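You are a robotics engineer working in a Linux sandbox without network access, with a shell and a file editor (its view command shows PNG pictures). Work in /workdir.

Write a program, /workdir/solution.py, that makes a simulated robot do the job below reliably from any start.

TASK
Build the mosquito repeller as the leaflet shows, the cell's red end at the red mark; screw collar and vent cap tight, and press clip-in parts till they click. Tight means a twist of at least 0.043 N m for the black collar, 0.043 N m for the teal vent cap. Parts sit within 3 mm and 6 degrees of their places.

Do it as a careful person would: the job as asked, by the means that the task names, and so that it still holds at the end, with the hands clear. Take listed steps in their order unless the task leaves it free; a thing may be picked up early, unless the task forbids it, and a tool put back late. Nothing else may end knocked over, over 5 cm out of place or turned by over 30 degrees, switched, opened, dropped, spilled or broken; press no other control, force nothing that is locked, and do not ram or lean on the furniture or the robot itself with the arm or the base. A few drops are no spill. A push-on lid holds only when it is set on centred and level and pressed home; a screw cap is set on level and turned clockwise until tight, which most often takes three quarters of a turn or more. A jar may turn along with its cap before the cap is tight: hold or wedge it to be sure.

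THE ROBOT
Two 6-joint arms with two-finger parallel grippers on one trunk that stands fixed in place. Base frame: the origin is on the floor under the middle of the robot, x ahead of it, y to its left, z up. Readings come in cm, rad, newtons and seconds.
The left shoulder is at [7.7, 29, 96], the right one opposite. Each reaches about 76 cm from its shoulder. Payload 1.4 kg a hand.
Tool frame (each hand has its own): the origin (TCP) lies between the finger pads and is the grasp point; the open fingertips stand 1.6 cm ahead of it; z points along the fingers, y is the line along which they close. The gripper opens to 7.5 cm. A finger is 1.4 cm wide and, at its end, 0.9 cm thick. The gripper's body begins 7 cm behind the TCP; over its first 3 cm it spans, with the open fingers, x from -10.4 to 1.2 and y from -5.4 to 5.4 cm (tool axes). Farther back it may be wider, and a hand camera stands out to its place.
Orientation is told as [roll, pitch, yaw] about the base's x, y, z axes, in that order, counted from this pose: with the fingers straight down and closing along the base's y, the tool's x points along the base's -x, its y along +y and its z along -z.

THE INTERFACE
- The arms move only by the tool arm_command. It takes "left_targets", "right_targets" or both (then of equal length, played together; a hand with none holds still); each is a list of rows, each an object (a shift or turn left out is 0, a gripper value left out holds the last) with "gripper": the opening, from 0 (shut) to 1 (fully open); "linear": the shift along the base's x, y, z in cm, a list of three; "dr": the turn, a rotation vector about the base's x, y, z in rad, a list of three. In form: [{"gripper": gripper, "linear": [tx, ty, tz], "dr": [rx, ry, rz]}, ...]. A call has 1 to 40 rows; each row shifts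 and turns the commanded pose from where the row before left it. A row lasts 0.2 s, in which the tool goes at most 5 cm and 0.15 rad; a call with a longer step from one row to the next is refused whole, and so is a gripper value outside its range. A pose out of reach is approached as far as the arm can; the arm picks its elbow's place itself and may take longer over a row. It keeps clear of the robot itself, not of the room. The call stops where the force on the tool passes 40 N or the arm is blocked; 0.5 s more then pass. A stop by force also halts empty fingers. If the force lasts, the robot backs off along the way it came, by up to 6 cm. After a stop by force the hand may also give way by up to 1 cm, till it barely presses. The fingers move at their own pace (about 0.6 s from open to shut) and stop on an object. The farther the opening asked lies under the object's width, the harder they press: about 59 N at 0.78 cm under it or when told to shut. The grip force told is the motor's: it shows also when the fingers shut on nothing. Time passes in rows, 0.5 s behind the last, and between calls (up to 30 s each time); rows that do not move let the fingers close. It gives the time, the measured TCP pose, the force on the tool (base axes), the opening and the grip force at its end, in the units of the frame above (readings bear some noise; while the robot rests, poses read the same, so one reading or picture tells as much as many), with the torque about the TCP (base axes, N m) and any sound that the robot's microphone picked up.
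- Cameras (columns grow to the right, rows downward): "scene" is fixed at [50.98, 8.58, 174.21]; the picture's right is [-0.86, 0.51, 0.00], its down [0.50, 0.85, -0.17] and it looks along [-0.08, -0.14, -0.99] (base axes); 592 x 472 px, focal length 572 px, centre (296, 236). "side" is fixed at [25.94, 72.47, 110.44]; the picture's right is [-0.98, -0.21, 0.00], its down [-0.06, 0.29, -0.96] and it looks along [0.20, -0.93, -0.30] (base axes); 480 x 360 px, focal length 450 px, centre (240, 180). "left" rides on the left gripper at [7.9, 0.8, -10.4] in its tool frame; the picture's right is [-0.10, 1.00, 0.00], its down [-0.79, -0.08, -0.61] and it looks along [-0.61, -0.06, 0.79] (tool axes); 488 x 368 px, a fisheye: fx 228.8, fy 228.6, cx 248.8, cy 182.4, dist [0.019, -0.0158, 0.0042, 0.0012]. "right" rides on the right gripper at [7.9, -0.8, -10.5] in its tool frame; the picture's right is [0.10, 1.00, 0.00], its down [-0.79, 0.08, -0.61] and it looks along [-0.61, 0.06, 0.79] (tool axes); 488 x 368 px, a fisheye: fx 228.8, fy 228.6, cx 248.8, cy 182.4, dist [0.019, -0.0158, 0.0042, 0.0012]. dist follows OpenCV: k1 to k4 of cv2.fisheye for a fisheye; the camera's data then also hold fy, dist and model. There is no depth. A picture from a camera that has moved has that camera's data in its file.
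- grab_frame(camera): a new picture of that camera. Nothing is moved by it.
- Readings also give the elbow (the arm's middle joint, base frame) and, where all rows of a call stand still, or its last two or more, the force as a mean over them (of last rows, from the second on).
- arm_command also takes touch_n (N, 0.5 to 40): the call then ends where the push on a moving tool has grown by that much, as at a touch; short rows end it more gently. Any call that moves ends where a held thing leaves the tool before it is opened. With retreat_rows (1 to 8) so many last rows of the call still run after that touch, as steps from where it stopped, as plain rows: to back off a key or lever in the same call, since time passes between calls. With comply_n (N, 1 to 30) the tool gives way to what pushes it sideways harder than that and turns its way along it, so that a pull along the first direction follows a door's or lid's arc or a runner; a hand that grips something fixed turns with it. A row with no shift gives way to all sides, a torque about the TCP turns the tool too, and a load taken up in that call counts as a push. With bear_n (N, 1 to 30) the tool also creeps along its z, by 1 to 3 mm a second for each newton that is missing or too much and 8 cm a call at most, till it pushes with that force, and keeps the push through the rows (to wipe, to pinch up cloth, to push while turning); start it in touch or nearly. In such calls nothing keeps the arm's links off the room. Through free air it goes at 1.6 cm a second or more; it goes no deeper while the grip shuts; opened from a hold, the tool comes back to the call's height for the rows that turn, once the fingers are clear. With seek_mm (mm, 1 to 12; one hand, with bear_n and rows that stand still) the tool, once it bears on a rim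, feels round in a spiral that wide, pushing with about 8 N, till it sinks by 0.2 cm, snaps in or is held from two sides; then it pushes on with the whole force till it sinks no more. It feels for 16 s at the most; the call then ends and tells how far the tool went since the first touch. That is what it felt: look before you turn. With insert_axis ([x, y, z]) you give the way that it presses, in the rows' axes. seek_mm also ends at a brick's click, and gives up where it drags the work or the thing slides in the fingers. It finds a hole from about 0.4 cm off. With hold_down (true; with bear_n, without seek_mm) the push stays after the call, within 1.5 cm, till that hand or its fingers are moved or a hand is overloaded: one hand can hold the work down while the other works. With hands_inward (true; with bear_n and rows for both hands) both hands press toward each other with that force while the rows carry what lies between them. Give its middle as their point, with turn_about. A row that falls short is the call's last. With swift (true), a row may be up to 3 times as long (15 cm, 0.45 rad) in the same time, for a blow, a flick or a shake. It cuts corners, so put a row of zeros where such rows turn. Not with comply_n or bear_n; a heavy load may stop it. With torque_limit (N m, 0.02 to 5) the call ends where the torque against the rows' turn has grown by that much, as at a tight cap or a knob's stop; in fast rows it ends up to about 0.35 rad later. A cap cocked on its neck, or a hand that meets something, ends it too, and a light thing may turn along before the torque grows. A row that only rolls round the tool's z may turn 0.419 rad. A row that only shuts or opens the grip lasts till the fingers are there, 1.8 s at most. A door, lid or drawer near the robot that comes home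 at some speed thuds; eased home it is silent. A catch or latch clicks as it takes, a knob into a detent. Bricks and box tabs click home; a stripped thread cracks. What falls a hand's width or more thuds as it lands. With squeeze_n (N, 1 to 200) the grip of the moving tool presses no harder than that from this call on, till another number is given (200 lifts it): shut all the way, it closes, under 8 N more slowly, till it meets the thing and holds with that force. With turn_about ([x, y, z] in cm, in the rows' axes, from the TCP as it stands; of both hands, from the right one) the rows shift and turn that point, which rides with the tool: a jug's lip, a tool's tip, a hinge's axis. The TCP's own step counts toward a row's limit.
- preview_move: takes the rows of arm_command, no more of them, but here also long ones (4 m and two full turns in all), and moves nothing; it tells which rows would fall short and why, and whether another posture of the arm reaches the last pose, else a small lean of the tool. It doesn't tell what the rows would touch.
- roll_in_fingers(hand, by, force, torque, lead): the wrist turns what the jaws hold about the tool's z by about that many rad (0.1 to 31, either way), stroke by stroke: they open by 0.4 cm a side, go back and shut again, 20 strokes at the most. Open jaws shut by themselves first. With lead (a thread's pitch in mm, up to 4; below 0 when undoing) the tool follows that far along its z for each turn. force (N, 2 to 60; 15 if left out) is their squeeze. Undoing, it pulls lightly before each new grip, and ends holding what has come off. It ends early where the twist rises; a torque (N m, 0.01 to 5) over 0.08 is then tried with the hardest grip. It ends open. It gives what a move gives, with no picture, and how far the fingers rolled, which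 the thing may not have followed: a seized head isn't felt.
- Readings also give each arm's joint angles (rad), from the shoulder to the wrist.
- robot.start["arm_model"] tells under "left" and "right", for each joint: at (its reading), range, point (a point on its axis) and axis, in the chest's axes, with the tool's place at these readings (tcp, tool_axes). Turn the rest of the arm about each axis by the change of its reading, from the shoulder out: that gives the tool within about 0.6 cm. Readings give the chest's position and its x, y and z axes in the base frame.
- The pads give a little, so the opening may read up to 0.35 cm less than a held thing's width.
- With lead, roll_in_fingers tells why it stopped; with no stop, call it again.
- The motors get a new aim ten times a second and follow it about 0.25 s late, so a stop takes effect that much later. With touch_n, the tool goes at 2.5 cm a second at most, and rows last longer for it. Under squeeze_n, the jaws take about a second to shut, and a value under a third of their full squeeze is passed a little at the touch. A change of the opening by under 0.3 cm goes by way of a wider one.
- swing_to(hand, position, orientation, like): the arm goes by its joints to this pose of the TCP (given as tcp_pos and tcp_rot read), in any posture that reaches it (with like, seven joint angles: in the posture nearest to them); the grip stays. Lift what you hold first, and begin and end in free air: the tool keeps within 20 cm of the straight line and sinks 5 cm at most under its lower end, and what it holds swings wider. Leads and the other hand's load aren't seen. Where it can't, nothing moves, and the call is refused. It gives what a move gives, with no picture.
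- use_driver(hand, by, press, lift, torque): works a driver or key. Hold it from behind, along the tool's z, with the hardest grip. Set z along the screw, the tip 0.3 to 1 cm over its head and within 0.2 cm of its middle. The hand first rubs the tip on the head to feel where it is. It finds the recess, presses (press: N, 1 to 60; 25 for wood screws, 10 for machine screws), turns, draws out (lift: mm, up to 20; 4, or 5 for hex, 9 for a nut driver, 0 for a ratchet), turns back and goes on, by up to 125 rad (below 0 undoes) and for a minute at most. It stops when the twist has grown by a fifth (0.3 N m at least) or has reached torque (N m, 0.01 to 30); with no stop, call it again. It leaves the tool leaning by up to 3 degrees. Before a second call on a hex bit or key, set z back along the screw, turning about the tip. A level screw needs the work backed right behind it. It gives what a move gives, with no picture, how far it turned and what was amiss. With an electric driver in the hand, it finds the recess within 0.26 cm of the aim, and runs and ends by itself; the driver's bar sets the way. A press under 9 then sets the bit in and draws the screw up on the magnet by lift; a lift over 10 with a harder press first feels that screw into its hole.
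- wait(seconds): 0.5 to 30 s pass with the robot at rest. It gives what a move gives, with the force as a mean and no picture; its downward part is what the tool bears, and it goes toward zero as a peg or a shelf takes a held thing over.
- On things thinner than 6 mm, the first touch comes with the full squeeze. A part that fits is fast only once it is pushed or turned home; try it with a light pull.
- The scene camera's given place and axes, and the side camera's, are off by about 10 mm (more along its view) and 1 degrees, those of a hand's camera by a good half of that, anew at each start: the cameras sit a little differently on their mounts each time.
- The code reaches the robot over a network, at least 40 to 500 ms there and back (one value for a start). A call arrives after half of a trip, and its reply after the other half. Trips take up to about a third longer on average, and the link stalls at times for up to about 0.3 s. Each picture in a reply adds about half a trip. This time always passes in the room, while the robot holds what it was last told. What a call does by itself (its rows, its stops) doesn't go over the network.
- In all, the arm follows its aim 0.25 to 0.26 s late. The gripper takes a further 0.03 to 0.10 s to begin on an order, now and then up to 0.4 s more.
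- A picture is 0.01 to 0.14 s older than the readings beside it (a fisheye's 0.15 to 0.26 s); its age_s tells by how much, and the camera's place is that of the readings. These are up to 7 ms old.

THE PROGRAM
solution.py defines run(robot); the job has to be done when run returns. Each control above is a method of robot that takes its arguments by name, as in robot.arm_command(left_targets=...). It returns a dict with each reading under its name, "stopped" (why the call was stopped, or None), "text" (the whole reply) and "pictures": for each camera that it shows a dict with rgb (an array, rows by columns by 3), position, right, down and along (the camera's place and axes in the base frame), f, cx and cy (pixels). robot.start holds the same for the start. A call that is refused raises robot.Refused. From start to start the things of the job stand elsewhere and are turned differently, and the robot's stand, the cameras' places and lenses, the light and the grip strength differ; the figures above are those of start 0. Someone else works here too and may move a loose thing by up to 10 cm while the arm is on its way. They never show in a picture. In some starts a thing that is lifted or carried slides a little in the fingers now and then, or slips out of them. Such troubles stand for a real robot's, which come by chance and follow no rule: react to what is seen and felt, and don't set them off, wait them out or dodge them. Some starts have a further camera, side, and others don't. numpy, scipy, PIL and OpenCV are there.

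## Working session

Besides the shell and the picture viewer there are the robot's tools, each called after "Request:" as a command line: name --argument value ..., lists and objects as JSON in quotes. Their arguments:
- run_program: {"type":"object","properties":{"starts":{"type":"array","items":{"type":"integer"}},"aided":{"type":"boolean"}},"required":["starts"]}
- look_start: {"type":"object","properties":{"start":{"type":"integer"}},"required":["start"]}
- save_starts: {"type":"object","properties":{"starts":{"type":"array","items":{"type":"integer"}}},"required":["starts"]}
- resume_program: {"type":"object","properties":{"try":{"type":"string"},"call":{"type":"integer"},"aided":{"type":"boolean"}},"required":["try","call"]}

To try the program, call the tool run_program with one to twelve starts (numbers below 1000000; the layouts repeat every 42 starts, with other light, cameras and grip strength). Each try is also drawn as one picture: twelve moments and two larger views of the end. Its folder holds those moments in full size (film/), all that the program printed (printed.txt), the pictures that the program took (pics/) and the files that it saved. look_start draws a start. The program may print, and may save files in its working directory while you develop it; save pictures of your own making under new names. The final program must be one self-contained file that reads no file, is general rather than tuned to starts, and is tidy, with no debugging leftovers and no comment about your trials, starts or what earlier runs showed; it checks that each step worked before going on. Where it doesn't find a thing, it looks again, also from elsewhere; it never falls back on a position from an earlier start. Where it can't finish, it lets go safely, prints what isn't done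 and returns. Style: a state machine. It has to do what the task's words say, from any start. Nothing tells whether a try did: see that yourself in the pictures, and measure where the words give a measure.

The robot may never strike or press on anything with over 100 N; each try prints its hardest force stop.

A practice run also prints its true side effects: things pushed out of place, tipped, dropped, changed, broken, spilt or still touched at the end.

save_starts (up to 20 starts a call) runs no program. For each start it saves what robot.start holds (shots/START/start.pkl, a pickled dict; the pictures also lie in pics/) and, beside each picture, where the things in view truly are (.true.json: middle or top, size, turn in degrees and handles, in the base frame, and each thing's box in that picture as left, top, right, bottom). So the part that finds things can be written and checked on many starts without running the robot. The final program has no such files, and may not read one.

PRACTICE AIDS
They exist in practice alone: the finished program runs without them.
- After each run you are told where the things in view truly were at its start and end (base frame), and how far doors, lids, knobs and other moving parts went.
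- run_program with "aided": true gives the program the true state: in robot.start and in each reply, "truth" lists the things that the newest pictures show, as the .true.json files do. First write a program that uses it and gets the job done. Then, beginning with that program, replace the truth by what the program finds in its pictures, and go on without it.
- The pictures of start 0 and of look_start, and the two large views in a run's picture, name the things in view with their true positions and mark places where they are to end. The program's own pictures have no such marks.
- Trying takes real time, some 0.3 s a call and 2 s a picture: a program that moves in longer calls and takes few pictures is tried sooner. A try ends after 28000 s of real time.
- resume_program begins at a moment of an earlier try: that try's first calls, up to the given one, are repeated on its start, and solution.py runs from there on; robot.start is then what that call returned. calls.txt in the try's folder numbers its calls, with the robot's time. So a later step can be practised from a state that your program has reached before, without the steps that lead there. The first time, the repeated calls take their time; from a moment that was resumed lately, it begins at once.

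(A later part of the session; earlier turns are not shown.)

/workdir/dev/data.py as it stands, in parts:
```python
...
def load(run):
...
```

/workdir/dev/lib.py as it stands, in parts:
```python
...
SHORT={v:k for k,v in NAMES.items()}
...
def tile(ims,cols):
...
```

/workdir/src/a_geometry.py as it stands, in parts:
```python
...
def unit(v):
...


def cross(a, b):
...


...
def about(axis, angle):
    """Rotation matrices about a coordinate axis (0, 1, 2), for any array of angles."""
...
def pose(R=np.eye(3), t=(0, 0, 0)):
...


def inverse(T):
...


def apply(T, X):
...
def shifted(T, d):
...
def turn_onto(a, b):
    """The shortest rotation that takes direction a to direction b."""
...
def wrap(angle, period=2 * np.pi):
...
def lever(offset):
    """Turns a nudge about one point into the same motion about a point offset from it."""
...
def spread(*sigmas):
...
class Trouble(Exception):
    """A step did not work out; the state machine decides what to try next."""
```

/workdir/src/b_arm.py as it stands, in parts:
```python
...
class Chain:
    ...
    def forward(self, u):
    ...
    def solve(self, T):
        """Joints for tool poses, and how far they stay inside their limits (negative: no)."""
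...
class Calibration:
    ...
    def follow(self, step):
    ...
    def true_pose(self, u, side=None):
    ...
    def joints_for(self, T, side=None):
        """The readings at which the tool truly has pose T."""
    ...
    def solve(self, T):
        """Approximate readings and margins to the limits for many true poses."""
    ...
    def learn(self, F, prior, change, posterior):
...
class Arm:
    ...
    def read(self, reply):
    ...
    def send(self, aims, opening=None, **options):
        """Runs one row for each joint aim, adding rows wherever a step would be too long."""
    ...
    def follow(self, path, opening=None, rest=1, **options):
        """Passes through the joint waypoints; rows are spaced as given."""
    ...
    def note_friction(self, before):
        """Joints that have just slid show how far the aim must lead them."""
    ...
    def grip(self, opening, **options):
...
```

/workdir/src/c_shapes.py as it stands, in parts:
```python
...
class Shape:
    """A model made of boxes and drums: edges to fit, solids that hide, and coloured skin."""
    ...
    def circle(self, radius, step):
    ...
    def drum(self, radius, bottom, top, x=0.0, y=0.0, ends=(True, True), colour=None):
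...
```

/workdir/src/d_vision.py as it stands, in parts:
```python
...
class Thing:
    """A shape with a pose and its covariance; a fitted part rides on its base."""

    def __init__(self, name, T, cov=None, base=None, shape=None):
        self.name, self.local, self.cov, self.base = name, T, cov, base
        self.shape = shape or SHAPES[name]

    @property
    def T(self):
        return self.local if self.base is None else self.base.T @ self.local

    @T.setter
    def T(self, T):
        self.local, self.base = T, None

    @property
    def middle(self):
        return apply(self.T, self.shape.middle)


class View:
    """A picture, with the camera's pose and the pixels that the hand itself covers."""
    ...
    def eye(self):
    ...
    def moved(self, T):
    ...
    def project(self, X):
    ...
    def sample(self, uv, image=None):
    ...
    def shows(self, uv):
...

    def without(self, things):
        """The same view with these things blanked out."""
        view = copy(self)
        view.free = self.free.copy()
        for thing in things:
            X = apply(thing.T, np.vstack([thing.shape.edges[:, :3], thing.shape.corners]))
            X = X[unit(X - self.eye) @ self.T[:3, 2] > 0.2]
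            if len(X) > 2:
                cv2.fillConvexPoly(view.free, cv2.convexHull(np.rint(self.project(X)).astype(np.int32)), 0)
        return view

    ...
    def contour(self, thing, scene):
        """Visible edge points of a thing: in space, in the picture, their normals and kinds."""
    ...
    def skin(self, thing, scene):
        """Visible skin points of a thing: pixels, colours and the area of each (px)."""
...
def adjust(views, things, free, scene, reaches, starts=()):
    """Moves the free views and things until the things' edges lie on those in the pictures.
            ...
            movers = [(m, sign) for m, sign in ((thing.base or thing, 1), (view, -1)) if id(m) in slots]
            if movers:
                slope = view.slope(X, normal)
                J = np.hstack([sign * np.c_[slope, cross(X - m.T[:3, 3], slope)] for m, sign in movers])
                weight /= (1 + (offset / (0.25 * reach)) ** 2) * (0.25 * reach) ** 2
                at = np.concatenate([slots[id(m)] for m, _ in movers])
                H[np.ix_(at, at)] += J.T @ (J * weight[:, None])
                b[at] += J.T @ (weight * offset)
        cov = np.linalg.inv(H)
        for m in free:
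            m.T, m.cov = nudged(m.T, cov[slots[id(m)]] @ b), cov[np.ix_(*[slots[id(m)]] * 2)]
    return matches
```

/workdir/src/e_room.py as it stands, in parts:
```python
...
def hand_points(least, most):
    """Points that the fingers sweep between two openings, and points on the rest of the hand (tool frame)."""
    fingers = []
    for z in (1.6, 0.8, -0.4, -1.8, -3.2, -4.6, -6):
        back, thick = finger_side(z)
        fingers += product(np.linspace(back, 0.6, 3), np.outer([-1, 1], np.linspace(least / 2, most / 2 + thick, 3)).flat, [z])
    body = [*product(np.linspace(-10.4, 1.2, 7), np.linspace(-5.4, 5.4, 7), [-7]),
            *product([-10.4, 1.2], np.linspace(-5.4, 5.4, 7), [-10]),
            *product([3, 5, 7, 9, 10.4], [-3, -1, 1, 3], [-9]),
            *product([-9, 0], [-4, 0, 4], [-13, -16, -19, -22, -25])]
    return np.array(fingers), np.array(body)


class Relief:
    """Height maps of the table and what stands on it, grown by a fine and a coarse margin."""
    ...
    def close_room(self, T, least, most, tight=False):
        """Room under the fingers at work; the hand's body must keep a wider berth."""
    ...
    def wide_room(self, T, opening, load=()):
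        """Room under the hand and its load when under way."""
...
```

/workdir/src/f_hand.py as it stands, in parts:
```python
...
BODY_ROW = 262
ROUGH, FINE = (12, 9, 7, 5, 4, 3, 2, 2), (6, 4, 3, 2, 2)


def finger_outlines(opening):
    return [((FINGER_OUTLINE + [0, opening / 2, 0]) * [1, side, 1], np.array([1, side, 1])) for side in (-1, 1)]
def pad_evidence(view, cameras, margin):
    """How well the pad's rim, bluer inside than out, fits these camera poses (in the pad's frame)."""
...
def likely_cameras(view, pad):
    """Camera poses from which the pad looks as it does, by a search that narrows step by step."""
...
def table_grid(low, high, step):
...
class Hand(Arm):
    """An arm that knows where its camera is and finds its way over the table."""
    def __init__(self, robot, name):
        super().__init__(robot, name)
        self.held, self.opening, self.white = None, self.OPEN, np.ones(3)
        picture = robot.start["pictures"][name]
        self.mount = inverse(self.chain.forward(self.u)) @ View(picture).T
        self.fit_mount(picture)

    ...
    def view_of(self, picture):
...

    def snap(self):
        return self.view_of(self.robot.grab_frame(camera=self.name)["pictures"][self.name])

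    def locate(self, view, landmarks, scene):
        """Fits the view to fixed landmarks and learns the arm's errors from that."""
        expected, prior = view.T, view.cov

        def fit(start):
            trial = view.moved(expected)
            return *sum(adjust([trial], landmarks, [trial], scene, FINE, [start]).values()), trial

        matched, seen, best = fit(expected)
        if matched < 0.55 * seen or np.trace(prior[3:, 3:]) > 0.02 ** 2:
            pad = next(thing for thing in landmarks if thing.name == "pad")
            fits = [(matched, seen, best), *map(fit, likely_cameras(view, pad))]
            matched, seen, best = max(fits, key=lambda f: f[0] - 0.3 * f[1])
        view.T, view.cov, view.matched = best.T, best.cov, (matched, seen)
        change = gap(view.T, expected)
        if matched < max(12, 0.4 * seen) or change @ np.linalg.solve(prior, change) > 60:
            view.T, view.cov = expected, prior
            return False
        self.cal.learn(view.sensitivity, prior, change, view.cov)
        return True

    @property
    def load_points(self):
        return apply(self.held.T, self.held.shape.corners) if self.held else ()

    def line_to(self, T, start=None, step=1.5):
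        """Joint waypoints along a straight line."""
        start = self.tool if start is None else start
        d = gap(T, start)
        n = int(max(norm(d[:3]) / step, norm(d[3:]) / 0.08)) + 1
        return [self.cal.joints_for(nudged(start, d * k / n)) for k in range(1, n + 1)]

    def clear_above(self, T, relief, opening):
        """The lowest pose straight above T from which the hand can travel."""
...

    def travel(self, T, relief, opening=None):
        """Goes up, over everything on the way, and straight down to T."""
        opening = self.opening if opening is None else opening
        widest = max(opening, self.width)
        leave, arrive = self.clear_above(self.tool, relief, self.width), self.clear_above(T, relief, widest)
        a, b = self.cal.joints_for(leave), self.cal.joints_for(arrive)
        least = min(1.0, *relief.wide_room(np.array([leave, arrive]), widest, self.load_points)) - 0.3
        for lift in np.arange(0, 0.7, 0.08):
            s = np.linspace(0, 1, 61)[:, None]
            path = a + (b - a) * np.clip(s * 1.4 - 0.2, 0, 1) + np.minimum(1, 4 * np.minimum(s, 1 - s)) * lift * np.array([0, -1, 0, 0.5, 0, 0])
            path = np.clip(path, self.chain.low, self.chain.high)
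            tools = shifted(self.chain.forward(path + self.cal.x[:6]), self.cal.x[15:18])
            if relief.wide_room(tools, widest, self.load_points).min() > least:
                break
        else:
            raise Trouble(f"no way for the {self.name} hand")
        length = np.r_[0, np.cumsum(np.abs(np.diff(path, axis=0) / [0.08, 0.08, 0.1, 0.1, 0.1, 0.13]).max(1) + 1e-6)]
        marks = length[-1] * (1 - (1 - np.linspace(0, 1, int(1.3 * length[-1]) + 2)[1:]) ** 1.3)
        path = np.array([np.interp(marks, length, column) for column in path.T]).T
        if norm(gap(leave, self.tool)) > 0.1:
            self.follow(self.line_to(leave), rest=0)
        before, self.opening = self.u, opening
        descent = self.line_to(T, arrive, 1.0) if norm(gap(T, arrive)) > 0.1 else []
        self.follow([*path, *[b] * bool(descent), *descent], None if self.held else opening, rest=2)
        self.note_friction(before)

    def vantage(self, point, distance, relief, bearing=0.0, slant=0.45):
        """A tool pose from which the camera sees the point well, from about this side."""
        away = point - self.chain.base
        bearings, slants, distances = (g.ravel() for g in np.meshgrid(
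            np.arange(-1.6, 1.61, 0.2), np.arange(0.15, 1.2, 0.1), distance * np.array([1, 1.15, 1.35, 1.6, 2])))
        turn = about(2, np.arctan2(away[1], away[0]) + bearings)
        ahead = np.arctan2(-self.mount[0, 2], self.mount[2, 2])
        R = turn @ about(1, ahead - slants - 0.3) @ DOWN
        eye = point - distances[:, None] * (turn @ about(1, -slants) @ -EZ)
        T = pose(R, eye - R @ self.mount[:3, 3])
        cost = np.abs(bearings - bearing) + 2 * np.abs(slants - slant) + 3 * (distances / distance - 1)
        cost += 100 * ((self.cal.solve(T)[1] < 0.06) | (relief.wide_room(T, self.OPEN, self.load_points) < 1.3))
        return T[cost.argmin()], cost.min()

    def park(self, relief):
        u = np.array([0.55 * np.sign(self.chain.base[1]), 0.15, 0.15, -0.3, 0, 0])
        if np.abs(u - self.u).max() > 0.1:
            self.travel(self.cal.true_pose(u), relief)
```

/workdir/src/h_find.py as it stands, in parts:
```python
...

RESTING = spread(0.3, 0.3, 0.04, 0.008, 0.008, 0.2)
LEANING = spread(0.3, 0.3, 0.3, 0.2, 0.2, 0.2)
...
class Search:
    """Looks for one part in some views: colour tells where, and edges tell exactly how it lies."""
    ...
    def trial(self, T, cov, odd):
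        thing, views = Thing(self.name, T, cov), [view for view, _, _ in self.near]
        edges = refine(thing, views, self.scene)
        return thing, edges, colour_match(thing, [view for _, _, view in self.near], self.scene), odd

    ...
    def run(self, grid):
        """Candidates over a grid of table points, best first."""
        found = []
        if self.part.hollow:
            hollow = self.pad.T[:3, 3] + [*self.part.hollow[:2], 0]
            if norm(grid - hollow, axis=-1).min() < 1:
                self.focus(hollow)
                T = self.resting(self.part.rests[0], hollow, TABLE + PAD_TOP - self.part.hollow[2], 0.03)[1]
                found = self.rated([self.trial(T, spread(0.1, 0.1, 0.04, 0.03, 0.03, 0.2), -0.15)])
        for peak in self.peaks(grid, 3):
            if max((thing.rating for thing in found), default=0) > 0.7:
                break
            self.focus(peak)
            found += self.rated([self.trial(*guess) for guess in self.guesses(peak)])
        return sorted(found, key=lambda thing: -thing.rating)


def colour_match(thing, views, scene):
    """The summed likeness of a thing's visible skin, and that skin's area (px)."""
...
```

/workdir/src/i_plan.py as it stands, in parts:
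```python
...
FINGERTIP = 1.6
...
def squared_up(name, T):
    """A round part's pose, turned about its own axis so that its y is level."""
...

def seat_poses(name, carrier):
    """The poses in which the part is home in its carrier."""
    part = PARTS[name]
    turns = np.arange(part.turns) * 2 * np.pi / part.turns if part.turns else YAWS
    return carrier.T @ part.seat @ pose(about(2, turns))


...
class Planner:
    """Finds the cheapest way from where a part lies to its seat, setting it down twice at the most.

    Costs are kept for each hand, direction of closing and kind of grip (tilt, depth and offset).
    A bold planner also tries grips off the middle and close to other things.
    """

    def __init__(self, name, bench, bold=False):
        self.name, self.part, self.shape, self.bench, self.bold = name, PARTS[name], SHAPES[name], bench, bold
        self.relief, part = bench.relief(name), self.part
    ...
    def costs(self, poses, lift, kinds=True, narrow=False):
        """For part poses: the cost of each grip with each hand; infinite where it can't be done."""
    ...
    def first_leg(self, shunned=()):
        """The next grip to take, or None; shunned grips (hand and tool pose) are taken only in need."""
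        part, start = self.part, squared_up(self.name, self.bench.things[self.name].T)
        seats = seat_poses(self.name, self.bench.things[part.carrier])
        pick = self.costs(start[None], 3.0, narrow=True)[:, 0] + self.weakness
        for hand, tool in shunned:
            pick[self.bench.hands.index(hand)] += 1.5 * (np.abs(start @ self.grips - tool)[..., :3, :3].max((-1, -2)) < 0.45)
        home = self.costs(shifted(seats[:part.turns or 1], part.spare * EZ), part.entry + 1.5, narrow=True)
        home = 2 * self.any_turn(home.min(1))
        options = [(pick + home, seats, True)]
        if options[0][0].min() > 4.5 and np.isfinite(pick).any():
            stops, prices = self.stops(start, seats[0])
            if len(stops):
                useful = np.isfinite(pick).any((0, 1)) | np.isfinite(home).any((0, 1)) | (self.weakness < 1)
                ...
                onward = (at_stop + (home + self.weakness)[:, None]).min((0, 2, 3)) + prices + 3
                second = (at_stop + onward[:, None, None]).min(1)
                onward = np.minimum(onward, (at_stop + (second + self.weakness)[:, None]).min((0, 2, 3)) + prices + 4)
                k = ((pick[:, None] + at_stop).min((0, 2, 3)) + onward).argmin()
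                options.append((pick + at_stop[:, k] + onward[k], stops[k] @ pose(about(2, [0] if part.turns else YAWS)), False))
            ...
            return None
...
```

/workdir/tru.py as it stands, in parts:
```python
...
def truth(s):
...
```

View /workdir/v/a.png

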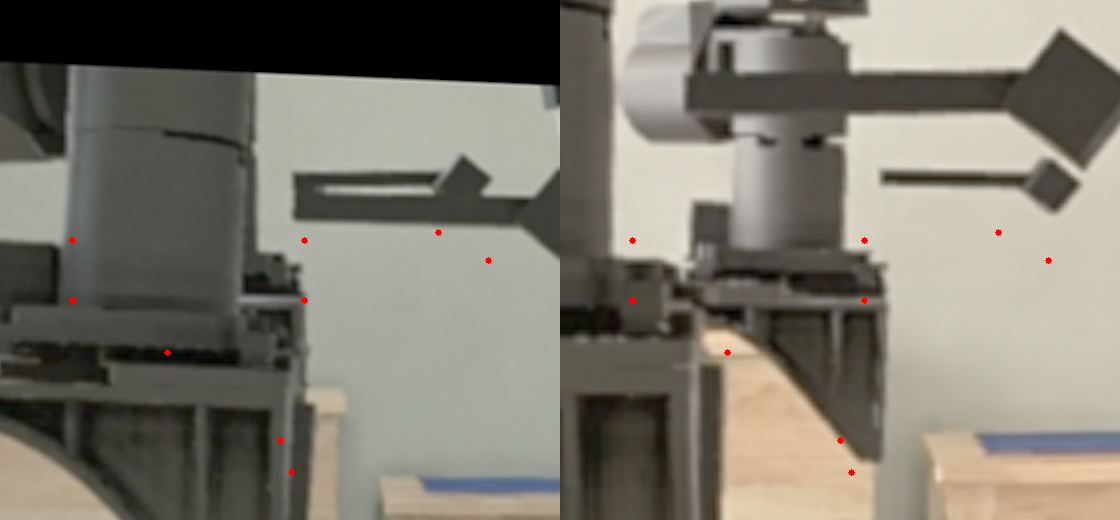

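```bash
cd /workdir; python3 - <<'E'
s=open('/workdir/src/e_room.py').read()
s=s.replace("*product([3, 5, 7, 9, 10.4], [-3, -1, 1, 3], [-9]),","*[(x, y, z) for x, z in ((3, -12), (5.5, -12), (8, -10.2), (9.5, -10.6), (10.8, -12)) for y in (-2, 0, 2)],")
open('/workdir/src/e_room.py','w').write(s)

s=open('/workdir/src/f_hand.py').read()
a=s.index('    def snap(self):');b=s.index('    def line_to(')
s=s[:a]+'''    def snap(self):
        """A view taken with the arm at rest."""
        for _ in range(3):
            before, reply = self.tool, self.robot.grab_frame(camera=self.name)
            self.read(reply)
            if norm(gap(self.tool, before) * [1, 1, 1, 15, 15, 15]) < 0.04:
                break
        return self.view_of(reply["pictures"][self.name])

    def locate(self, view, landmarks, scene):
        """Fits the view to landmarks whose places are known; False if they don't look as expected."""
        expected = view.T

        def fit(start):
            trial = view.moved(expected)
            return *sum(adjust([trial], landmarks, [trial], scene, FINE, [start]).values()), trial

        matched, seen, best = fit(expected)
        if matched < 0.45 * seen or np.trace(view.cov[3:, 3:]) > 0.02 ** 2:
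            pad = next(thing for thing in landmarks if thing.name == "pad")
            fits = [(matched, seen, best), *map(fit, likely_cameras(view, pad))]
            matched, seen, best = max(fits, key=lambda f: f[0] - 0.3 * f[1])
        change = gap(best.T, expected)
        if matched < max(12, 0.35 * seen) or change @ np.linalg.solve(view.cov, change) > 60:
            return False
        view.T = best.T
        return True

    @property
    def load_points(self):
        if not self.held:
            return ()
        shape = self.held.shape
        return apply(self.held.T, np.vstack([shape.corners, shape.skin[::1 + len(shape.skin) // 150, :3]]))

'''+s[b:]
a=s.index('    def travel(');b=s.index('    def vantage(')
s=s[:a]+'''    def slide(self, T, step=1.0, **options):
        before = self.u
        self.follow(self.line_to(T, step=step), **options)
        self.note_friction(before)

    def travel(self, T, relief, opening=None):
        """Goes up, over everything on the way, and straight down to T."""
        opening = self.opening if opening is None else opening
        widest = self.width if self.held else max(opening, self.width)
        leave, arrive = self.clear_above(self.tool, relief, self.width), self.clear_above(T, relief, widest)
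        a, b = self.cal.joints_for(leave), self.cal.joints_for(arrive)
        least = min(1.0, *relief.wide_room(np.array([leave, arrive]), widest, self.load_points)) - 0.3
        s, ways = np.linspace(0, 1, 61)[:, None], []
        for lift in np.arange(0, 0.7, 0.06):
            arch = np.minimum(1, 4 * np.minimum(s, 1 - s)) * lift * np.array([0, -1, 0, 0.5, 0, 0])
            path = np.clip(a + (b - a) * np.clip(s * 1.4 - 0.2, 0, 1) + arch, self.chain.low, self.chain.high)
            tools = shifted(self.chain.forward(path + self.cal.x[:6]), self.cal.x[15:18])
            ways.append((relief.wide_room(tools, widest, self.load_points).min(), path))
            if ways[-1][0] > least:
                break
        room, path = max(ways, key=lambda way: way[0])
        if room < min(least, 0) - 0.5:
            raise Trouble(f"there is no free way for the {self.name} hand")
        length = np.r_[0, np.cumsum(np.abs(np.diff(path, axis=0) / [0.08, 0.08, 0.1, 0.1, 0.1, 0.13]).max(1) + 1e-6)]
        marks = length[-1] * (1 - (1 - np.linspace(0, 1, int(1.3 * length[-1]) + 2)[1:]) ** 1.3)
        path = np.array([np.interp(marks, length, column) for column in path.T]).T
        if norm(gap(leave, self.tool)) > 0.1:
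            self.follow(self.line_to(leave), rest=0)
        before, self.opening = self.u, opening
        descent = self.line_to(T, arrive, 1.0) if norm(gap(T, arrive)) > 0.1 else []
        self.follow([*path, *[b] * bool(descent), *descent], None if self.held else opening, rest=2)
        self.note_friction(before)

'''+s[b:]
s=s.replace('''        cost += 100 * ((self.cal.solve(T)[1] < 0.06) | (relief.wide_room(T, self.OPEN, self.load_points) < 1.3))
''','''        sight = point + (eye - point)[:, None] * np.linspace(0.2, 1, 12)[:, None]
        cost += 5 * (relief.height(sight, relief.exact) > sight[..., 2]).any(1)
        cost += 100 * ((self.cal.solve(T)[1] < 0.06) | (relief.wide_room(T, self.OPEN, self.load_points) < 1.3))
''')
s=s.replace('''            self.travel(self.cal.true_pose(u), relief)
''','''            self.travel(self.cal.true_pose(u), relief)

    def open_to(self, opening):
        self.held, self.opening = None, min(opening, self.OPEN)
        self.grip(self.opening)
''')
s=s.replace("self.held, self.opening, self.white = None, self.OPEN, np.ones(3)","self.held, self.opening, self.white, self.whites = None, self.OPEN, np.ones(3), []")
open('/workdir/src/f_hand.py','w').write(s)

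s=open('/workdir/src/h_find.py').read()
s+='''

def rating(thing, views, scene):
    """How well a thing fits the views as it stands: about 1 if it is there, below 0 if not."""
    matched, seen = adjust(views, [thing], [], scene, [2])[thing.name]
    likeness, area = colour_match(thing, views, scene)
    return 1.3 * (matched - 0.35 * seen) / max(seen, 1) + likeness / max(area, 1)
'''
open('/workdir/src/h_find.py','w').write(s)
s=open('/workdir/src/d_vision.py').read()
s=s.replace('''        cov = np.linalg.inv(H)
''','''        cov = np.linalg.inv(H) if free else None
''').replace('''                cv2.fillConvexPoly(view.free, cv2.convexHull(np.rint(self.project(X)).astype(np.int32)), 0)
''','''                hull = cv2.convexHull(np.rint(self.project(X)).astype(np.int32))
                cv2.polylines(cv2.fillConvexPoly(view.free, hull, 0), [hull], True, 0, border)
''').replace("def without(self, things):","def without(self, things, border=1):")
open('/workdir/src/d_vision.py','w').write(s)
s=open('/workdir/src/i_plan.py').read()
s=s.replace("home = self.costs(shifted(seats[:part.turns or 1], part.spare * EZ), part.entry + 1.5, narrow=True)",
"""X = apply(seats[0], self.shape.skin[:, :3])
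        lift = (self.relief.height(X, self.relief.exact) - X[:, 2]).max() + 1.5
        home = self.costs(shifted(seats[:part.turns or 1], part.spare * EZ), lift, narrow=True)""")
s=s.replace('''                second = (at_stop + onward[:, None, None]).min(1)
                onward = np.minimum(onward, (at_stop + (second + self.weakness)[:, None]).min((0, 2, 3)) + prices + 4)
''','''                for _ in range(2):
                    later = (at_stop + onward[:, None, None]).min(1) + self.weakness
                    onward = np.minimum(onward, (at_stop + later[:, None]).min((0, 2, 3)) + prices + 4)
''').replace("setting it down twice at the most","setting it down three times at the most")
open('/workdir/src/i_plan.py','w').write(s)
E
cat > src/j_bench.py <<'E'


# ---------------------------------------------------------------- what is where

LYING_STILL = spread(0.15, 0.15, 0.005, 0.001, 0.001, 0.03)
SEATED = spread(0.04, 0.04, 0.03, 0.006, 0.006, 0.01)
SURVEY = {"right": [((-2, -8), 0), ((-1, -20), -0.6), ((-2, -2), 0.5), ((1, -16), 0.4)],
          "left": [((-2, 8), 0), ((-3, 26), 0.3), ((-2, 2), -0.4), ((1, 22), -0.7)]}
FOUND, SURE = 0.4, 0.75


class Bench:
    """The things on the table, as the hands' cameras have seen them. The pad fixes the frame."""

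    def __init__(self, robot):
        self.hands = [Hand(robot, name) for name in ("left", "right")]
        self.things, self.lost, self.views = {"trunk": Thing("trunk", np.eye(4))}, {}, []
        views = [hand.view_of(robot.start["pictures"][hand.name]) for hand in self.hands]
        self.place_pad(views + [View(robot.start["pictures"]["scene"])])
        self.lost = {name: None for name in PARTS}

    def place_pad(self, views):
        grid = table_grid((25, -35), (65, 20), 1)
        maps = [pad_evidence(view, shifted(np.tile(view.T, (grid.size // 3, 1, 1)), -grid.reshape(-1, 3)), 1.6) for view in views]
        total = sum(cv2.dilate(m.reshape(grid.shape[:2]), np.ones((5, 5))) for m in maps)
        self.pad = self.things["pad"] = Thing("pad", pose(t=grid.reshape(-1, 3)[cv2.GaussianBlur(total, (0, 0), 1.5).argmax()]))
        self.things["leaflet"] = Thing("leaflet", pose(about(1, -0.94), (12.8, 9.5, 0)), base=self.pad)

    @property
    def scene(self):
        return list(self.things.values())

    def relief(self, *without):
        """The heights to keep above; where a lost part may be, that is its own height."""
        things, blanket = [thing for thing in self.scene if thing.name not in without], 0
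        for name, place in self.lost.items():
            height = np.ptp(SHAPES[name].corners[:, 2]) + PAD_TOP
            if place is None:
                blanket = max(blanket, min(height, 9))
            else:
                things.append(Thing("area", pose(t=(*place[:2], TABLE)), shape=Shape(WOOD, 9).drum(13, 0, height)))
        return Relief(things, blanket)

    def use(self, hand):
        """Gets the other hand out of the way."""
        for other in self.hands:
            if other is not hand:
                other.park(self.relief())

    def lose(self, name):
        if name in self.things:
            self.lost[name] = self.things.pop(name).middle
            self.views = self.views[-1:]

    def look(self, hand, name=None):
        """Takes a picture and fits the camera, the held part and the things in view to it.

        Returns the view; the named part gets a rating of how well it was seen.
        """
        view = hand.snap()
        if hand.held:
            hand.check_grip(view)
            view = view.without([Thing(hand.held.name, view.T @ inverse(hand.mount) @ hand.held.T)], 5)
        expected, prior, scene = view.T, view.cov, self.scene
        near = [thing for thing in scene if thing.name in PARTS and norm(thing.middle - view.eye) < 32
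                and view.shows(view.project(apply(thing.T, thing.shape.corners))).mean() > 0.2]
        located = hand.locate(view, [self.pad, *near], scene)
        if name in self.things:
            target = self.things[name].base or self.things[name]
            target.cov = target.cov + spread(0.3, 0.3, 0, 0, 0, 0.05)
            adjust([view], [thing for thing in scene if target in (thing, thing.base)], [target], scene, FINE)
        if located:
            loose = [thing for thing in scene if thing.name in PARTS and not thing.base and any(thing in (t, t.base) for t in near)]
            for thing in loose:
                thing.cov = LYING_STILL.copy() if thing.level else thing.cov + spread(*[0.1] * 3, *[0.02] * 3)
            start, view.T = view.T, expected
            adjust([view], [self.pad, *near], [view, *loose], scene, (3, 2, 2), [start])
            hand.cal.learn(view.sensitivity, prior, gap(view.T, expected), view.cov + spread(*[0.02] * 3, *[0.001] * 3))
            self.balance(hand, view)
            self.views = [*self.views[-11:], view]
        if name in self.things:
            self.things[name].rating = rating(self.things[name], [view], scene)
        return view

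    def balance(self, hand, view):
        """Takes the pad's colour as the camera's grey."""
        uv = view.skin(self.pad, self.scene)[0]
        if len(uv) > 300 and len(hand.whites) < 6:
            hand.whites.append(np.median(view.sample(uv), 0))
            hand.white[:] = np.median(hand.whites, 0)
            for old in self.views:
                old.maps.pop("colours", None)

    def look_at(self, hand, point, distance, **where):
        relief = self.relief()
        T, cost = hand.vantage(point, distance, relief, **where)
        if cost < 100:
            self.use(hand)
            hand.travel(T, relief)
            self.look(hand)

    def nearest_hand(self, point):
        return min(self.hands, key=lambda hand: norm(point - hand.chain.base) + 15 * bool(hand.held))

    def search(self, name, grid):
        """Looks for a part in the recent views and keeps it if it is found."""
        found = Search(name, self.views, self.scene).run(grid) if self.views else []
        if found and found[0].rating > FOUND:
            self.things[name] = found[0]
            self.lost.pop(name, None)
        return found[0] if found else None

    def survey(self, turn=0.0):
        """Looks over the whole table and searches it for the parts that are lost."""
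        self.views, centre = [], self.pad.T[:3, 3]
        for hand in reversed(self.hands):
            for offset, bearing in SURVEY[hand.name]:
                self.look_at(hand, centre + [*offset, 0], 33, bearing=bearing + turn)
        grid, guesses = table_grid(centre[:2] - [16, 34], centre[:2] + [13, 42], 0.4), {}
        for name in [name for name in PARTS if name in self.lost]:
            guesses[name] = self.search(name, grid)
        for name, guess in guesses.items():
            if name in self.lost and guess:
                self.lost[name] = guess.middle

    def inspect(self, name, point, reach, distance, turn=0.0):
        """Looks at a place from two sides, and searches it for a part."""
        hand = self.nearest_hand(point)
        self.views = self.views[-4:]
        for bearing in (-0.6, 0.6):
            self.look_at(hand, point, distance, bearing=bearing + turn)
        return self.search(name, table_grid(point[:2] - reach, point[:2] + reach, 0.3))
E
cat > src/k_job.py <<'E'


# ---------------------------------------------------------------- the job

class Job:
    """The state machine. Each state is a method that returns the next state."""

    def __init__(self, robot):
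        self.bench = Bench(robot)
        self.todo, self.leg, self.shunned = list(STEPS), None, []
        self.troubles = 0

    @property
    def name(self):
        return self.todo[0]

    @property
    def part(self):
        return PARTS[self.name]

    def run(self, state):
        while state:
            try:
                state = state()
            except Trouble as trouble:
                print(trouble)
                state = None

    def survey(self):
        self.bench.survey()
        return self.locate

    def locate(self):
        bench = self.bench
        for name in list(bench.lost):
            bench.inspect(name, bench.lost[name], 4, 20)
        if bench.things[self.name].rating < SURE or self.name in ("shell", "refill"):
            bench.inspect(self.name, bench.things[self.name].middle, 2, 19)
        return self.plan

    def plan(self):
        for bold in (False, True):
            self.leg = Planner(self.name, self.bench, bold).first_leg(self.shunned)
            if self.leg:
                return self.pick
        raise Trouble(f"no grip takes the {self.part.title} to its place")

    def widest_opening(self, T, relief):
        openings = np.minimum(self.leg.width + np.array([2.4, 1.6, 1.1, 0.7, 0.5]), Arm.OPEN)
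        return next((opening for opening in openings if relief.close_room(T, self.leg.width, opening + 0.3) > 0), openings[-1])

    def pick(self):
        bench, hand, thing = self.bench, self.leg.hand, self.bench.things[self.name]
        planned = squared_up(self.name, thing.T)

        def grasp():
            return aligned(self.name, thing.T, planned) @ self.leg.grip

        opening, relief = self.widest_opening(grasp(), bench.relief(self.name)), bench.relief()
        bench.use(hand)
        hand.travel(hand.clear_above(grasp(), relief, opening), relief, opening)
        bench.look(hand, self.name)
        if thing.rating < FOUND:
            bench.lose(self.name)
            raise Trouble(f"the {self.part.title} is no longer where it was")
        hand.slide(shifted(grasp(), 0.5 * EZ))
        bench.look(hand, self.name)
        hand.settle(grasp(), FINGERTIP * EZ, within=0.08, height=0.08, tilt=0.02)
        before = inverse(hand.tool) @ thing.T
        hand.grip(0)
        if abs(hand.width - self.leg.width + 0.15) > 0.35:
            hand.open_to(opening)
            raise Trouble(f"the fingers missed the {self.part.title}")
        hand.held = Thing(self.name, gripped(self.name, before))
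        hand.held.cov = JUST_GRIPPED
        del bench.things[self.name]
        hand.slide(shifted(hand.tool, 2 * EZ), 0.6)
        return self.fit if self.leg.final else self.set_down

    def best_goal(self, goals, relief):
        """Which of some equivalent poses suits the part as it is held."""
        hand = self.leg.hand
        tools = goals @ inverse(hand.held.T)
        reach = np.minimum(hand.cal.solve(tools)[1], hand.cal.solve(shifted(tools, 3 * EZ))[1])
        room = relief.close_room(tools, self.leg.width, self.leg.width + 1.0)
        cost = 10 * np.maximum(0.3 - reach, 0) + 100 * (reach < 0.02) + 5 * np.maximum(0.2 - room, 0) + 4 * tools[:, 2, 1] ** 2
        return np.argmin(cost + 0.3 * np.abs(hand.cal.solve(tools)[0][:, 5]))

    def set_down(self):
        bench, hand, relief = self.bench, self.leg.hand, self.bench.relief()
        goal = self.leg.goals[self.best_goal(self.leg.goals, relief)]
        hand.travel(hand.clear_above(goal @ inverse(hand.held.T), relief, hand.width), relief)
        bench.look(hand)
        tool = goal @ inverse(hand.held.T)
        hand.slide(shifted(tool, 0.3 * EZ))
        hand.settle(shifted(tool, -0.05 * EZ), FINGERTIP * EZ, within=0.3, height=0.08, tilt=0.03, tries=3)
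        T = hand.tool @ hand.held.T
        hand.open_to(self.widest_opening(hand.tool, relief))
        bench.things[self.name] = Thing(self.name, shifted(goal, (T - goal)[:3, 3] * [1, 1, 0]), RESTING, level=True)
        hand.slide(hand.clear_above(hand.tool, bench.relief(), hand.width))
        bench.look(hand, self.name)
        return self.locate

    def fit(self):
        bench, hand, part, relief = self.bench, self.leg.hand, self.part, self.bench.relief()
        carrier = bench.things[part.carrier]
        k = self.best_goal(shifted(seat_poses(self.name, carrier), part.spare * EZ), relief)

        def tool_at(lift):
            return shifted(seat_poses(self.name, carrier)[k], lift * EZ) @ inverse(hand.held.T)

        def tip():
            return hand.held.T[:3, 3] if self.name != "cell" else hand.held.middle

        hand.travel(hand.clear_above(tool_at(0), relief, hand.width), relief)
        bench.look(hand, part.carrier)
        hand.slide(tool_at(part.entry + 0.5))
        for lift in (0.25, 0.1):
            bench.look(hand, part.carrier)
            hand.settle(tool_at(part.entry + lift), tip(), within=0.04, height=0.1)
        self.tool_at, self.tip = tool_at, tip
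        return self.insert
E
python3 - <<'E'
s=open('/workdir/src/d_vision.py').read()
s=s.replace('''    def __init__(self, name, T, cov=None, base=None, shape=None):
        self.name, self.local, self.cov, self.base = name, T, cov, base
        self.shape = shape or SHAPES[name]
''','''    def __init__(self, name, T, cov=None, base=None, shape=None, level=False):
        self.name, self.local, self.cov, self.base = name, T, cov, base
        self.shape, self.level, self.rating = shape or SHAPES[name], level, 0.0
''').replace('"""A shape with a pose and its covariance; a fitted part rides on its base."""','"""A shape with a pose and its covariance. A fitted part rides on its base; a level one rests flat."""')
open('/workdir/src/d_vision.py','w').write(s)
s=open('/workdir/src/h_find.py').read()
s=s.replace("Thing(self.name, T, cov), [view","Thing(self.name, T, cov, level=cov is not LEANING), [view").replace("RESTING = spread(0.3, 0.3, 0.04, 0.008, 0.008, 0.2)","RESTING = spread(0.3, 0.3, 0.01, 0.002, 0.002, 0.2)")
s=s.replace("spread(0.1, 0.1, 0.04, 0.03, 0.03, 0.2)","spread(0.1, 0.1, 0.01, 0.005, 0.005, 0.2)")
open('/workdir/src/h_find.py','w').write(s)
s=open('/workdir/src/i_plan.py').read()
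s=s.replace('''def seat_poses(''','''def aligned(name, T, like):
    """A round part's pose, turned about its own axis to be like another."""
    return T if PARTS[name].turns else pose(turn_onto(like[:3, 2], T[:3, 2]) @ like[:3, :3], T[:3, 3])


def gripped(name, T):
    """Where the shutting fingers put a part that had pose T in the tool frame."""
    R, middle = T[:3, :3], apply(T, PARTS[name].band[1] * EZ) * [1, 0, 1]
    if len(PARTS[name].widths) > 1:
        across = R[:, np.abs(R[1]).argmax()]
        R = turn_onto(across, np.sign(across[1]) * EY) @ R
    else:
        R = turn_onto(R[:, 2], unit(R[:, 2] * [1, 0, 1])) @ R
    return pose(R, middle - PARTS[name].band[1] * R[:, 2])


def seat_poses(''')
open('/workdir/src/i_plan.py','w').write(s)
s=open('/workdir/src/f_hand.py').read()
s=s.replace('''    @property
    def load_points(self):''','''    def check_grip(self, view):
        """Fits the held part to a view, in the tool frame."""
        held, own = self.held, view.moved(self.mount)
        pivot = lever(held.T[:3, 3] - EZ)
        held.cov = pivot @ held.cov @ pivot.T
        adjust([own], [held], [held], [], FINE)
        held.rating, held.cov = rating(held, [own], []), STILL_GRIPPED

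    @property
    def load_points(self):''').replace('''ROUGH, FINE = (12, 9, 7, 5, 4, 3, 2, 2), (6, 4, 3, 2, 2)
''','''ROUGH, FINE = (12, 9, 7, 5, 4, 3, 2, 2), (6, 4, 3, 2, 2)
JUST_GRIPPED = spread(0.08, 0.05, 0.08, 0.008, 0.02, 0.008)
STILL_GRIPPED = spread(0.04, 0.03, 0.08, 0.004, 0.015, 0.004)
''')
open('/workdir/src/f_hand.py','w').write(s)
E
cat > dev/devrun.py <<'E'
"""dev wrapper: logging, checkpoints, picture records"""
import os,sys
os.environ['OMP_NUM_THREADS']=os.environ['OPENBLAS_NUM_THREADS']='1'
import lib,re,traceback,json
from lib import *
class Rob:
    def __init__(s,r,n=0): s.r=r;s.n=n;s.start=r.start;s.Refused=r.Refused;s.truth={};s.clock=0;s.note(r.start)
    def note(s,rep):
        s.clock=rep.get('clock',s.clock);s.last=rep
        t=rep.get('truth')
        if t:
            for x in (t['things'] if isinstance(t,dict) else t):
                if x['name'] in SHORT: s.truth[SHORT[x['name']]]=x
    def __getattr__(s,k):
        f=getattr(s.r,k)
        def g(**a):
            rep=f(**a);s.n+=k!='preview_move';s.note(rep);print(s.n,k,{x:y for x,y in a.items() if 'targets' not in x},rep['text'],file=CALLS,flush=True)
            extra=[l for l in rep['text'].splitlines() if re.search('sound|heard|click|thud|crack',l,re.I)]
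            if extra or rep['stopped']: P('   !!',rep['stopped'] or '',*extra)
            return rep
        return g
def P(*a): print(*[f'{x:.2f}' if isinstance(x,(float,np.floating)) else x for x in a],file=LOG,flush=True)
MM=np.array([10,10,10,57.3,57.3,57.3])
def f1(v): return '['+' '.join('%.1f'%x for x in v)+']'
def record(view,things,tag,at,size):
    im=cv2.hconcat([closeup(view,at,size,240),closeup(view,at,size,240,things)]);cv2.imwrite(f'L{ROB.n:04d}_{tag}.png',im[...,::-1])
def closeup(v,X,size,n=260,things=()):
    z=unit(X-v.eye);r=unit(np.cross(z,EZ));dn=np.cross(z,r);a,b=np.meshgrid(*[np.linspace(-size,size,n)]*2)
    uv=v.project(X+a[...,None]*r+b[...,None]*dn).astype(np.float32);im=cv2.remap(v.image,uv,None,cv2.INTER_CUBIC)
    im=(255*np.clip(im/np.percentile(im,99.5),0,1)**.8).astype(np.uint8)
    for t in things:
        Q=v.contour(t,things)[0]-v.eye;Q=Q*(norm(X-v.eye)/(Q@z))[:,None]
        for p in Q: cv2.circle(im,tuple(np.round((np.array([p@r,p@dn])/size+1)/2*(n-1)*16).astype(int)),10,(255,0,255),-1,cv2.LINE_AA,4)
    return im
def true_rel(name,ref='foot'):
    t,f=ROB.truth.get(name),ROB.truth.get(ref)
    if not t or not f: return ''
    d=(np.array(t['centre'])-f['centre'])@about(2,np.radians(f['yaw']));return f"TRUE {name} rel {d[0]:.2f} {d[1]:.2f} z {t['foot_top_z'][0]-75:.1f}..{t['foot_top_z'][1]-75:.1f} tilt {t['tilt']} yaw {wrap(t['yaw']-f['yaw'],360):.0f}"
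_look=Bench.look
def look(b,hand,name=None):
    e=hand.tool;t0=b.things[name].T if name in b.things else None;h0=hand.held.T if hand.held else None
    v=_look(b,hand,name);o=[f'  #{ROB.n} look {hand.name[0]}','' if b.views and b.views[-1] is v else 'NOLOC',f1(gap(hand.tool,e)*MM)]
    things=b.scene
    if name in b.things: t=b.things[name];o+=[name,t.rating,f1(gap(t.T,t0)*MM)];at,size=t.middle,min(t.shape.radius,4)+1
    if hand.held:
        o+=['held',hand.held.rating,f1(gap(hand.held.T,h0)*MM)];w=Thing(hand.held.name,v.T@inverse(hand.mount)@hand.held.T);things=things+[w];at,size=w.middle-.5*EZ,w.shape.radius+1
    if name in b.things or hand.held:
        u=copy(v);u.free=hand.view_of(ROB.last['pictures'][hand.name]).free if 'pictures' in ROB.last and ROB.last['pictures'] else v.free;record(u,things,name or 'held',at,size)
    P(*o);return v
Bench.look=look
_search=Bench.search
def search(b,name,grid):
    t=_search(b,name,grid);tr=ROB.truth.get(name);e=''
    if t and tr and 'pad' in ROB.truth: e=f1((t.middle-b.pad.middle-tr['centre']+ROB.truth['pad']['centre'])*10)+f" tilt {np.degrees(np.arccos(np.clip(t.T[2,2],-1,1))):.0f}/{tr['tilt']} yaw {np.degrees(np.arctan2(t.T[1,0],t.T[0,0])):.0f}/{tr['yaw']}"
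    P('  search',name,t and t.rating,e);return t
Bench.search=search
_settle=Arm.settle
def settle(h,T,point=(0,0,0),**k):
    n=ROB.n;r=_settle(h,T,point,**k);P('  settle',ROB.n-n,f1(np.r_[apply(T,point)-apply(h.tool,point),gap(T,h.tool)[3:]]*MM));return r
Arm.settle=settle
class Pk(pickle.Pickler):
    def persistent_id(s,o):
        if isinstance(o,Rob): return 'rob'
        if isinstance(o,Shape): return next((k for k,v in SHAPES.items() if v is o),None)
class Up(pickle.Unpickler):
    def persistent_load(s,k): return ROB if k=='rob' else SHAPES[k]
def checkpoint(job,state):
    import gzip
    b=job.bench;keep=b.views;b.views=[]
    try: Pk(open(f'ck{ROB.n:04d}.pkl','wb')).dump((job,state.__name__,ROB.n,ROB.truth))
    except Exception as e: os.remove(f'ck{ROB.n:04d}.pkl')
    b.views=keep
def begin(robot,resume=None):
    global LOG,CALLS,ROB
    LOG=open('log.txt','w');CALLS=open('replies.txt','w');ROB=Rob(robot)
    if resume:
        job,state,ROB.n,ROB.truth=Up(open(resume,'rb')).load();return job,getattr(job,state)
    job=Job(ROB);return job,job.survey
def drive(job,state,until=None):
    while state:
        P(f'{state.__name__.upper()} {job.todo[:1]} #{ROB.n} t={ROB.clock:.0f}',*([job.leg.hand.name,'final' if job.leg.final else 'stop',f'th={np.degrees(np.arctan2(np.hypot(*job.leg.grip[:2,2]),-job.leg.grip[2,2])):.0f}',job.leg.cost] if state.__name__=='pick' else []))
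        checkpoint(job,state)
        if until and until(job,state): return
        try: state=job.step(state) if hasattr(job,'step') else state()
        except Exception: P(traceback.format_exc()[-900:]);return
E
sed -i 's/^exec(compile(source().*/open("\/tmp\/_joined.py","w").write(source());exec(compile(source(),"\/tmp\/_joined.py","exec"))/' dev/lib.py
cat > solution.py <<'E'
import sys
sys.path.insert(0,'/workdir/dev')
import devrun as D
from devrun import *
def insert(self):
    hand,part,bench,name=self.leg.hand,self.part,self.bench,self.name;tool_at,tip=self.tool_at,self.tip;del self.tool_at,self.tip
    def rel(tag): P('  ',tag,f1((apply(hand.tool,tip())-apply(tool_at(0),tip()))*10),'F',f1(hand.force),'w',hand.width)
    rel('start')
    hand.follow(hand.line_to(tool_at(part.spare),step=0.3));rel('down')
    base=hand.aim.copy()
    if name!='cell':
        for F in (3,6,10,15,22):
            hand.send(np.linspace(hand.aim,base+hand.load(-F*EZ,tip()),3)[1:]);rel(f'push{F}')
        hand.send(np.linspace(hand.aim,base,3)[1:]);rel('unload')
    bench.look(hand,part.carrier);rel('seen');P('  ',true_rel(name))
    T=hand.tool@hand.held.T
    hand.open_to(self.widest_opening(hand.tool,bench.relief()))
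    foot=bench.things['foot'];bench.things[name]=Thing(name,inverse(foot.T)@aligned(name,seat_poses(name,bench.things[part.carrier])[0],T) if not part.turns else inverse(foot.T)@min(seat_poses(name,bench.things[part.carrier]),key=lambda S:norm(gap(S,T))),base=foot)
    hand.slide(hand.clear_above(hand.tool,bench.relief(),hand.width))
    bench.look(hand,name);P('  ',true_rel(name))
    self.todo.pop(0)
    return self.locate if self.todo else None
Job.insert=insert
def run(robot):
    job,state=begin(robot)
    drive(job,state,lambda j,s:j.name=='collar')
E
cd dev && python3 -c "import devrun"
```

```text
(no output)
```

Request:
run_program --starts '[30]' --aided true

```text
start 30: the program ran to its end; ended at 10 s after 3 calls; force stops 0; side effects: none; picture: runs/011_start30/film.png
truly, at the start (base frame, cm): weighted heater foot middle [39.0, 20.0, 76.6], turned -90.0 degrees; green heater cell middle [44.8, -18.5, 77.1], turned -90.0 degrees; amber refill middle [46.1, 6.1, 79.1], turned 89.0 degrees; beige wick middle [46.0, -12.0, 79.4], turned -90.0 degrees; teal cell cover middle [39.2, -30.5, 75.9], turned -36.0 degrees; white wick holder middle [46.9, 12.9, 75.7], turned -97.0 degrees; black collar middle [30.0, -11.0, 77.5], turned 157.0 degrees; white heater shell middle [28.4, 17.4, 78.7], turned -141.0 degrees; brown heating ring middle [38.8, -5.7, 77.1], turned -90.0 degrees; teal vent cap middle [32.0, 2.4, 77.6], turned 94.0 degrees; orange button cap middle [39.8, 9.5, 75.8], turned -171.0 degrees; green lamp lens middle [28.7, -22.8, 75.8], turned 150.0 degrees; grey parts pad middle [38.8, -7.5, 75.7], turned -90.0 degrees; mosquito repeller leaflet middle [61.5, 2.0, 88.3], turned -90.0 degrees
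truly, at the end (base frame, cm): weighted heater foot middle [39.0, 20.0, 76.6], turned -90.0 degrees; green heater cell middle [44.8, -18.5, 77.1], turned -90.0 degrees; amber refill middle [46.1, 6.1, 79.1], turned 89.0 degrees; beige wick middle [46.0, -12.0, 79.4], turned -90.0 degrees; teal cell cover middle [39.2, -30.5, 75.9], turned -36.0 degrees; white wick holder middle [46.9, 12.9, 75.7], turned -97.0 degrees; black collar middle [30.0, -11.0, 77.5], turned 157.0 degrees; white heater shell middle [28.4, 17.4, 78.7], turned -141.0 degrees; brown heating ring middle [38.8, -5.7, 77.1], turned -90.0 degrees; teal vent cap middle [32.0, 2.4, 77.6], turned 94.0 degrees; orange button cap middle [39.8, 9.5, 75.8], turned -171.0 degrees; green lamp lens middle [28.7, -22.8, 75.8], turned 150.0 degrees; grey parts pad middle [38.8, -7.5, 75.7], turned -90.0 degrees; mosquito repeller leaflet middle [61.5, 2.0, 88.3], turned -90.0 degrees
```

```bash
cd /workdir/runs/011*; cat log.txt; head -c 1500 replies.txt; cat calls.txt | cut -c1-150
```

```text
SURVEY ['cell'] #0 t=0
oined.py", line 1601, in survey
    self.bench.survey()
    ~~~~~~~~~~~~~~~~~^^
  File "/tmp/_joined.py", line 1557, in survey
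    self.look_at(hand, centre + [*offset, 0], 33, bearing=bearing + turn)
    ~~~~~~~~~~~~^^^^^^^^^^^^^^^^^^^^^^^^^^^^^^^^^^^^^^^^^^^^^^^^^^^^^^^^^
  File "/tmp/_joined.py", line 1539, in look_at
    self.look(hand)
    ~~~~~~~~~^^^^^^
  File "/workdir/dev/devrun.py", line 42, in look
    v=_look(b,hand,name);o=[f'  #{ROB.n} look {hand.name[0]}','' if b.views and b.views[-1] is v else 'NOLOC',f1(gap(hand.tool,e)*MM)]
  File "/tmp/_joined.py", line 1499, in look
    view = hand.snap()
  File "/tmp/_joined.py", line 927, in snap
    self.read(reply)
    ~~~~~~~~~^^^^^^^
  File "/tmp/_joined.py", line 269, in read
    u = self.chain.joints(reply[self.name + "_joint angles"])
                          ~~~~~^^^^^^^^^^^^^^^^^^^^^^^^^^^^^
KeyError: 'right_joint angles'

1 arm_command {} clock: 6.3
left_tcp_pos: [28.78, 44.13, 96.65]
left_tcp_rot: [0.003, -0.003, 0.552]
left_ft_force: [3.8, 2.2, 1.3]
left_mean force: [5.24, 1.91, 1.83]
left_ft_torque: [0.02, 0.06, 0.05]
left_gripper_width: 7.49
left_grasp_force: 0.1
left_joint angles: [-0.553, 0.15, 0.0, 1.717, 1.271, 1.574, 0.0]
left_elbow: [10.86, 33.08, 122.32]
right_tcp_pos: [26.61, -8.11, 102.72]
right_tcp_rot: [0.008, -0.028, 0.003]
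right_ft_force: [0.6, -0.1, -0.3]
right_mean force: [0.37, 0.02, 0.16]
right_ft_torque: [0.01, -0.02, 0.02]
right_gripper_width: 7.48
right_grasp_force: 0.0
right_joint angles: [0.726, 0.225, 0.0, 1.381, 1.508, 1.583, 0.723]
right_elbow: [12.11, -24.87, 121.58]
left joints allow a turn about the tool's z of: [2.094, -2.094]
chest position: [0.0, 0.01, 95.99]
chest axes: [[1.0, 0.0, 0.0], [0.0, 1.0, 0.0], [0.0, 0.0, 1.0]]
2 arm_command {} clock: 9.0
left_tcp_pos: [28.77, 44.13, 96.64]
left_tcp_rot: [0.002, -0.003, 0.552]
left_ft_force: [5.3, 2.8, 2.0]
left_mean force: [4.98, 2.13, 1.8]
left_ft_torque: [0.03, 0.1, 0.08]
left_gripper_width: 7.49
left_grasp_force: 0.0
left_joint angles: [-0.553, 0.15, 0.0, 1.719, 1.271, 1.573, -0.002]
left_elbow: [10.86, 33.08, 122.32]
right_tcp_pos: [30.79, -16.87, 95.37]
right_tcp_rot: [0.0, -0.106, 0.461]
right_ft_force: [4.1, 3.8, 2.0]
right_mean force: [4.32, 3.35, 1.87]
right_ft_torque: [-0.09, 0.02, -0.08]
right_gripper_width: 7.48
right_grasp_force: 0.1
right_joint angles: [0.485, 0.105, 0.0, 1.805, 1.124, 1.574, 0.024]
1 6.3 s arm_command
2 9.0 s arm_command
3 9.4 s grab_frame
```

```bash
cd /workdir; python3 - <<'E'
s=open('/workdir/src/f_hand.py').read()
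a=s.index('        for _ in range(3):\n            before, reply');b=s.index('    def locate(')
s=s[:a]+'''        self.read(self.robot.wait(seconds=0.5))
        return self.view_of(self.robot.grab_frame(camera=self.name)["pictures"][self.name])

'''+s[b:]
open('/workdir/src/f_hand.py','w').write(s)
s=open('/workdir/dev/devrun.py').read()
s=s.replace("print(s.n,k,{x:y for x,y in a.items() if 'targets' not in x},rep['text'],file=CALLS,flush=True)","print(s.n,k,{x:y for x,y in a.items() if 'targets' not in x},*[l for l in rep['text'].splitlines() if not re.match('chest|(left|right)_(elbow|joint)|truth',l)],sep=' | ',file=CALLS,flush=True)")
s=s.replace("rep['stopped']: P('   !!',rep['stopped'] or ''","rep.get('stopped'): P('   !!',rep.get('stopped') or ''")
open('/workdir/dev/devrun.py','w').write(s)
E
```

```text
(no output)
```

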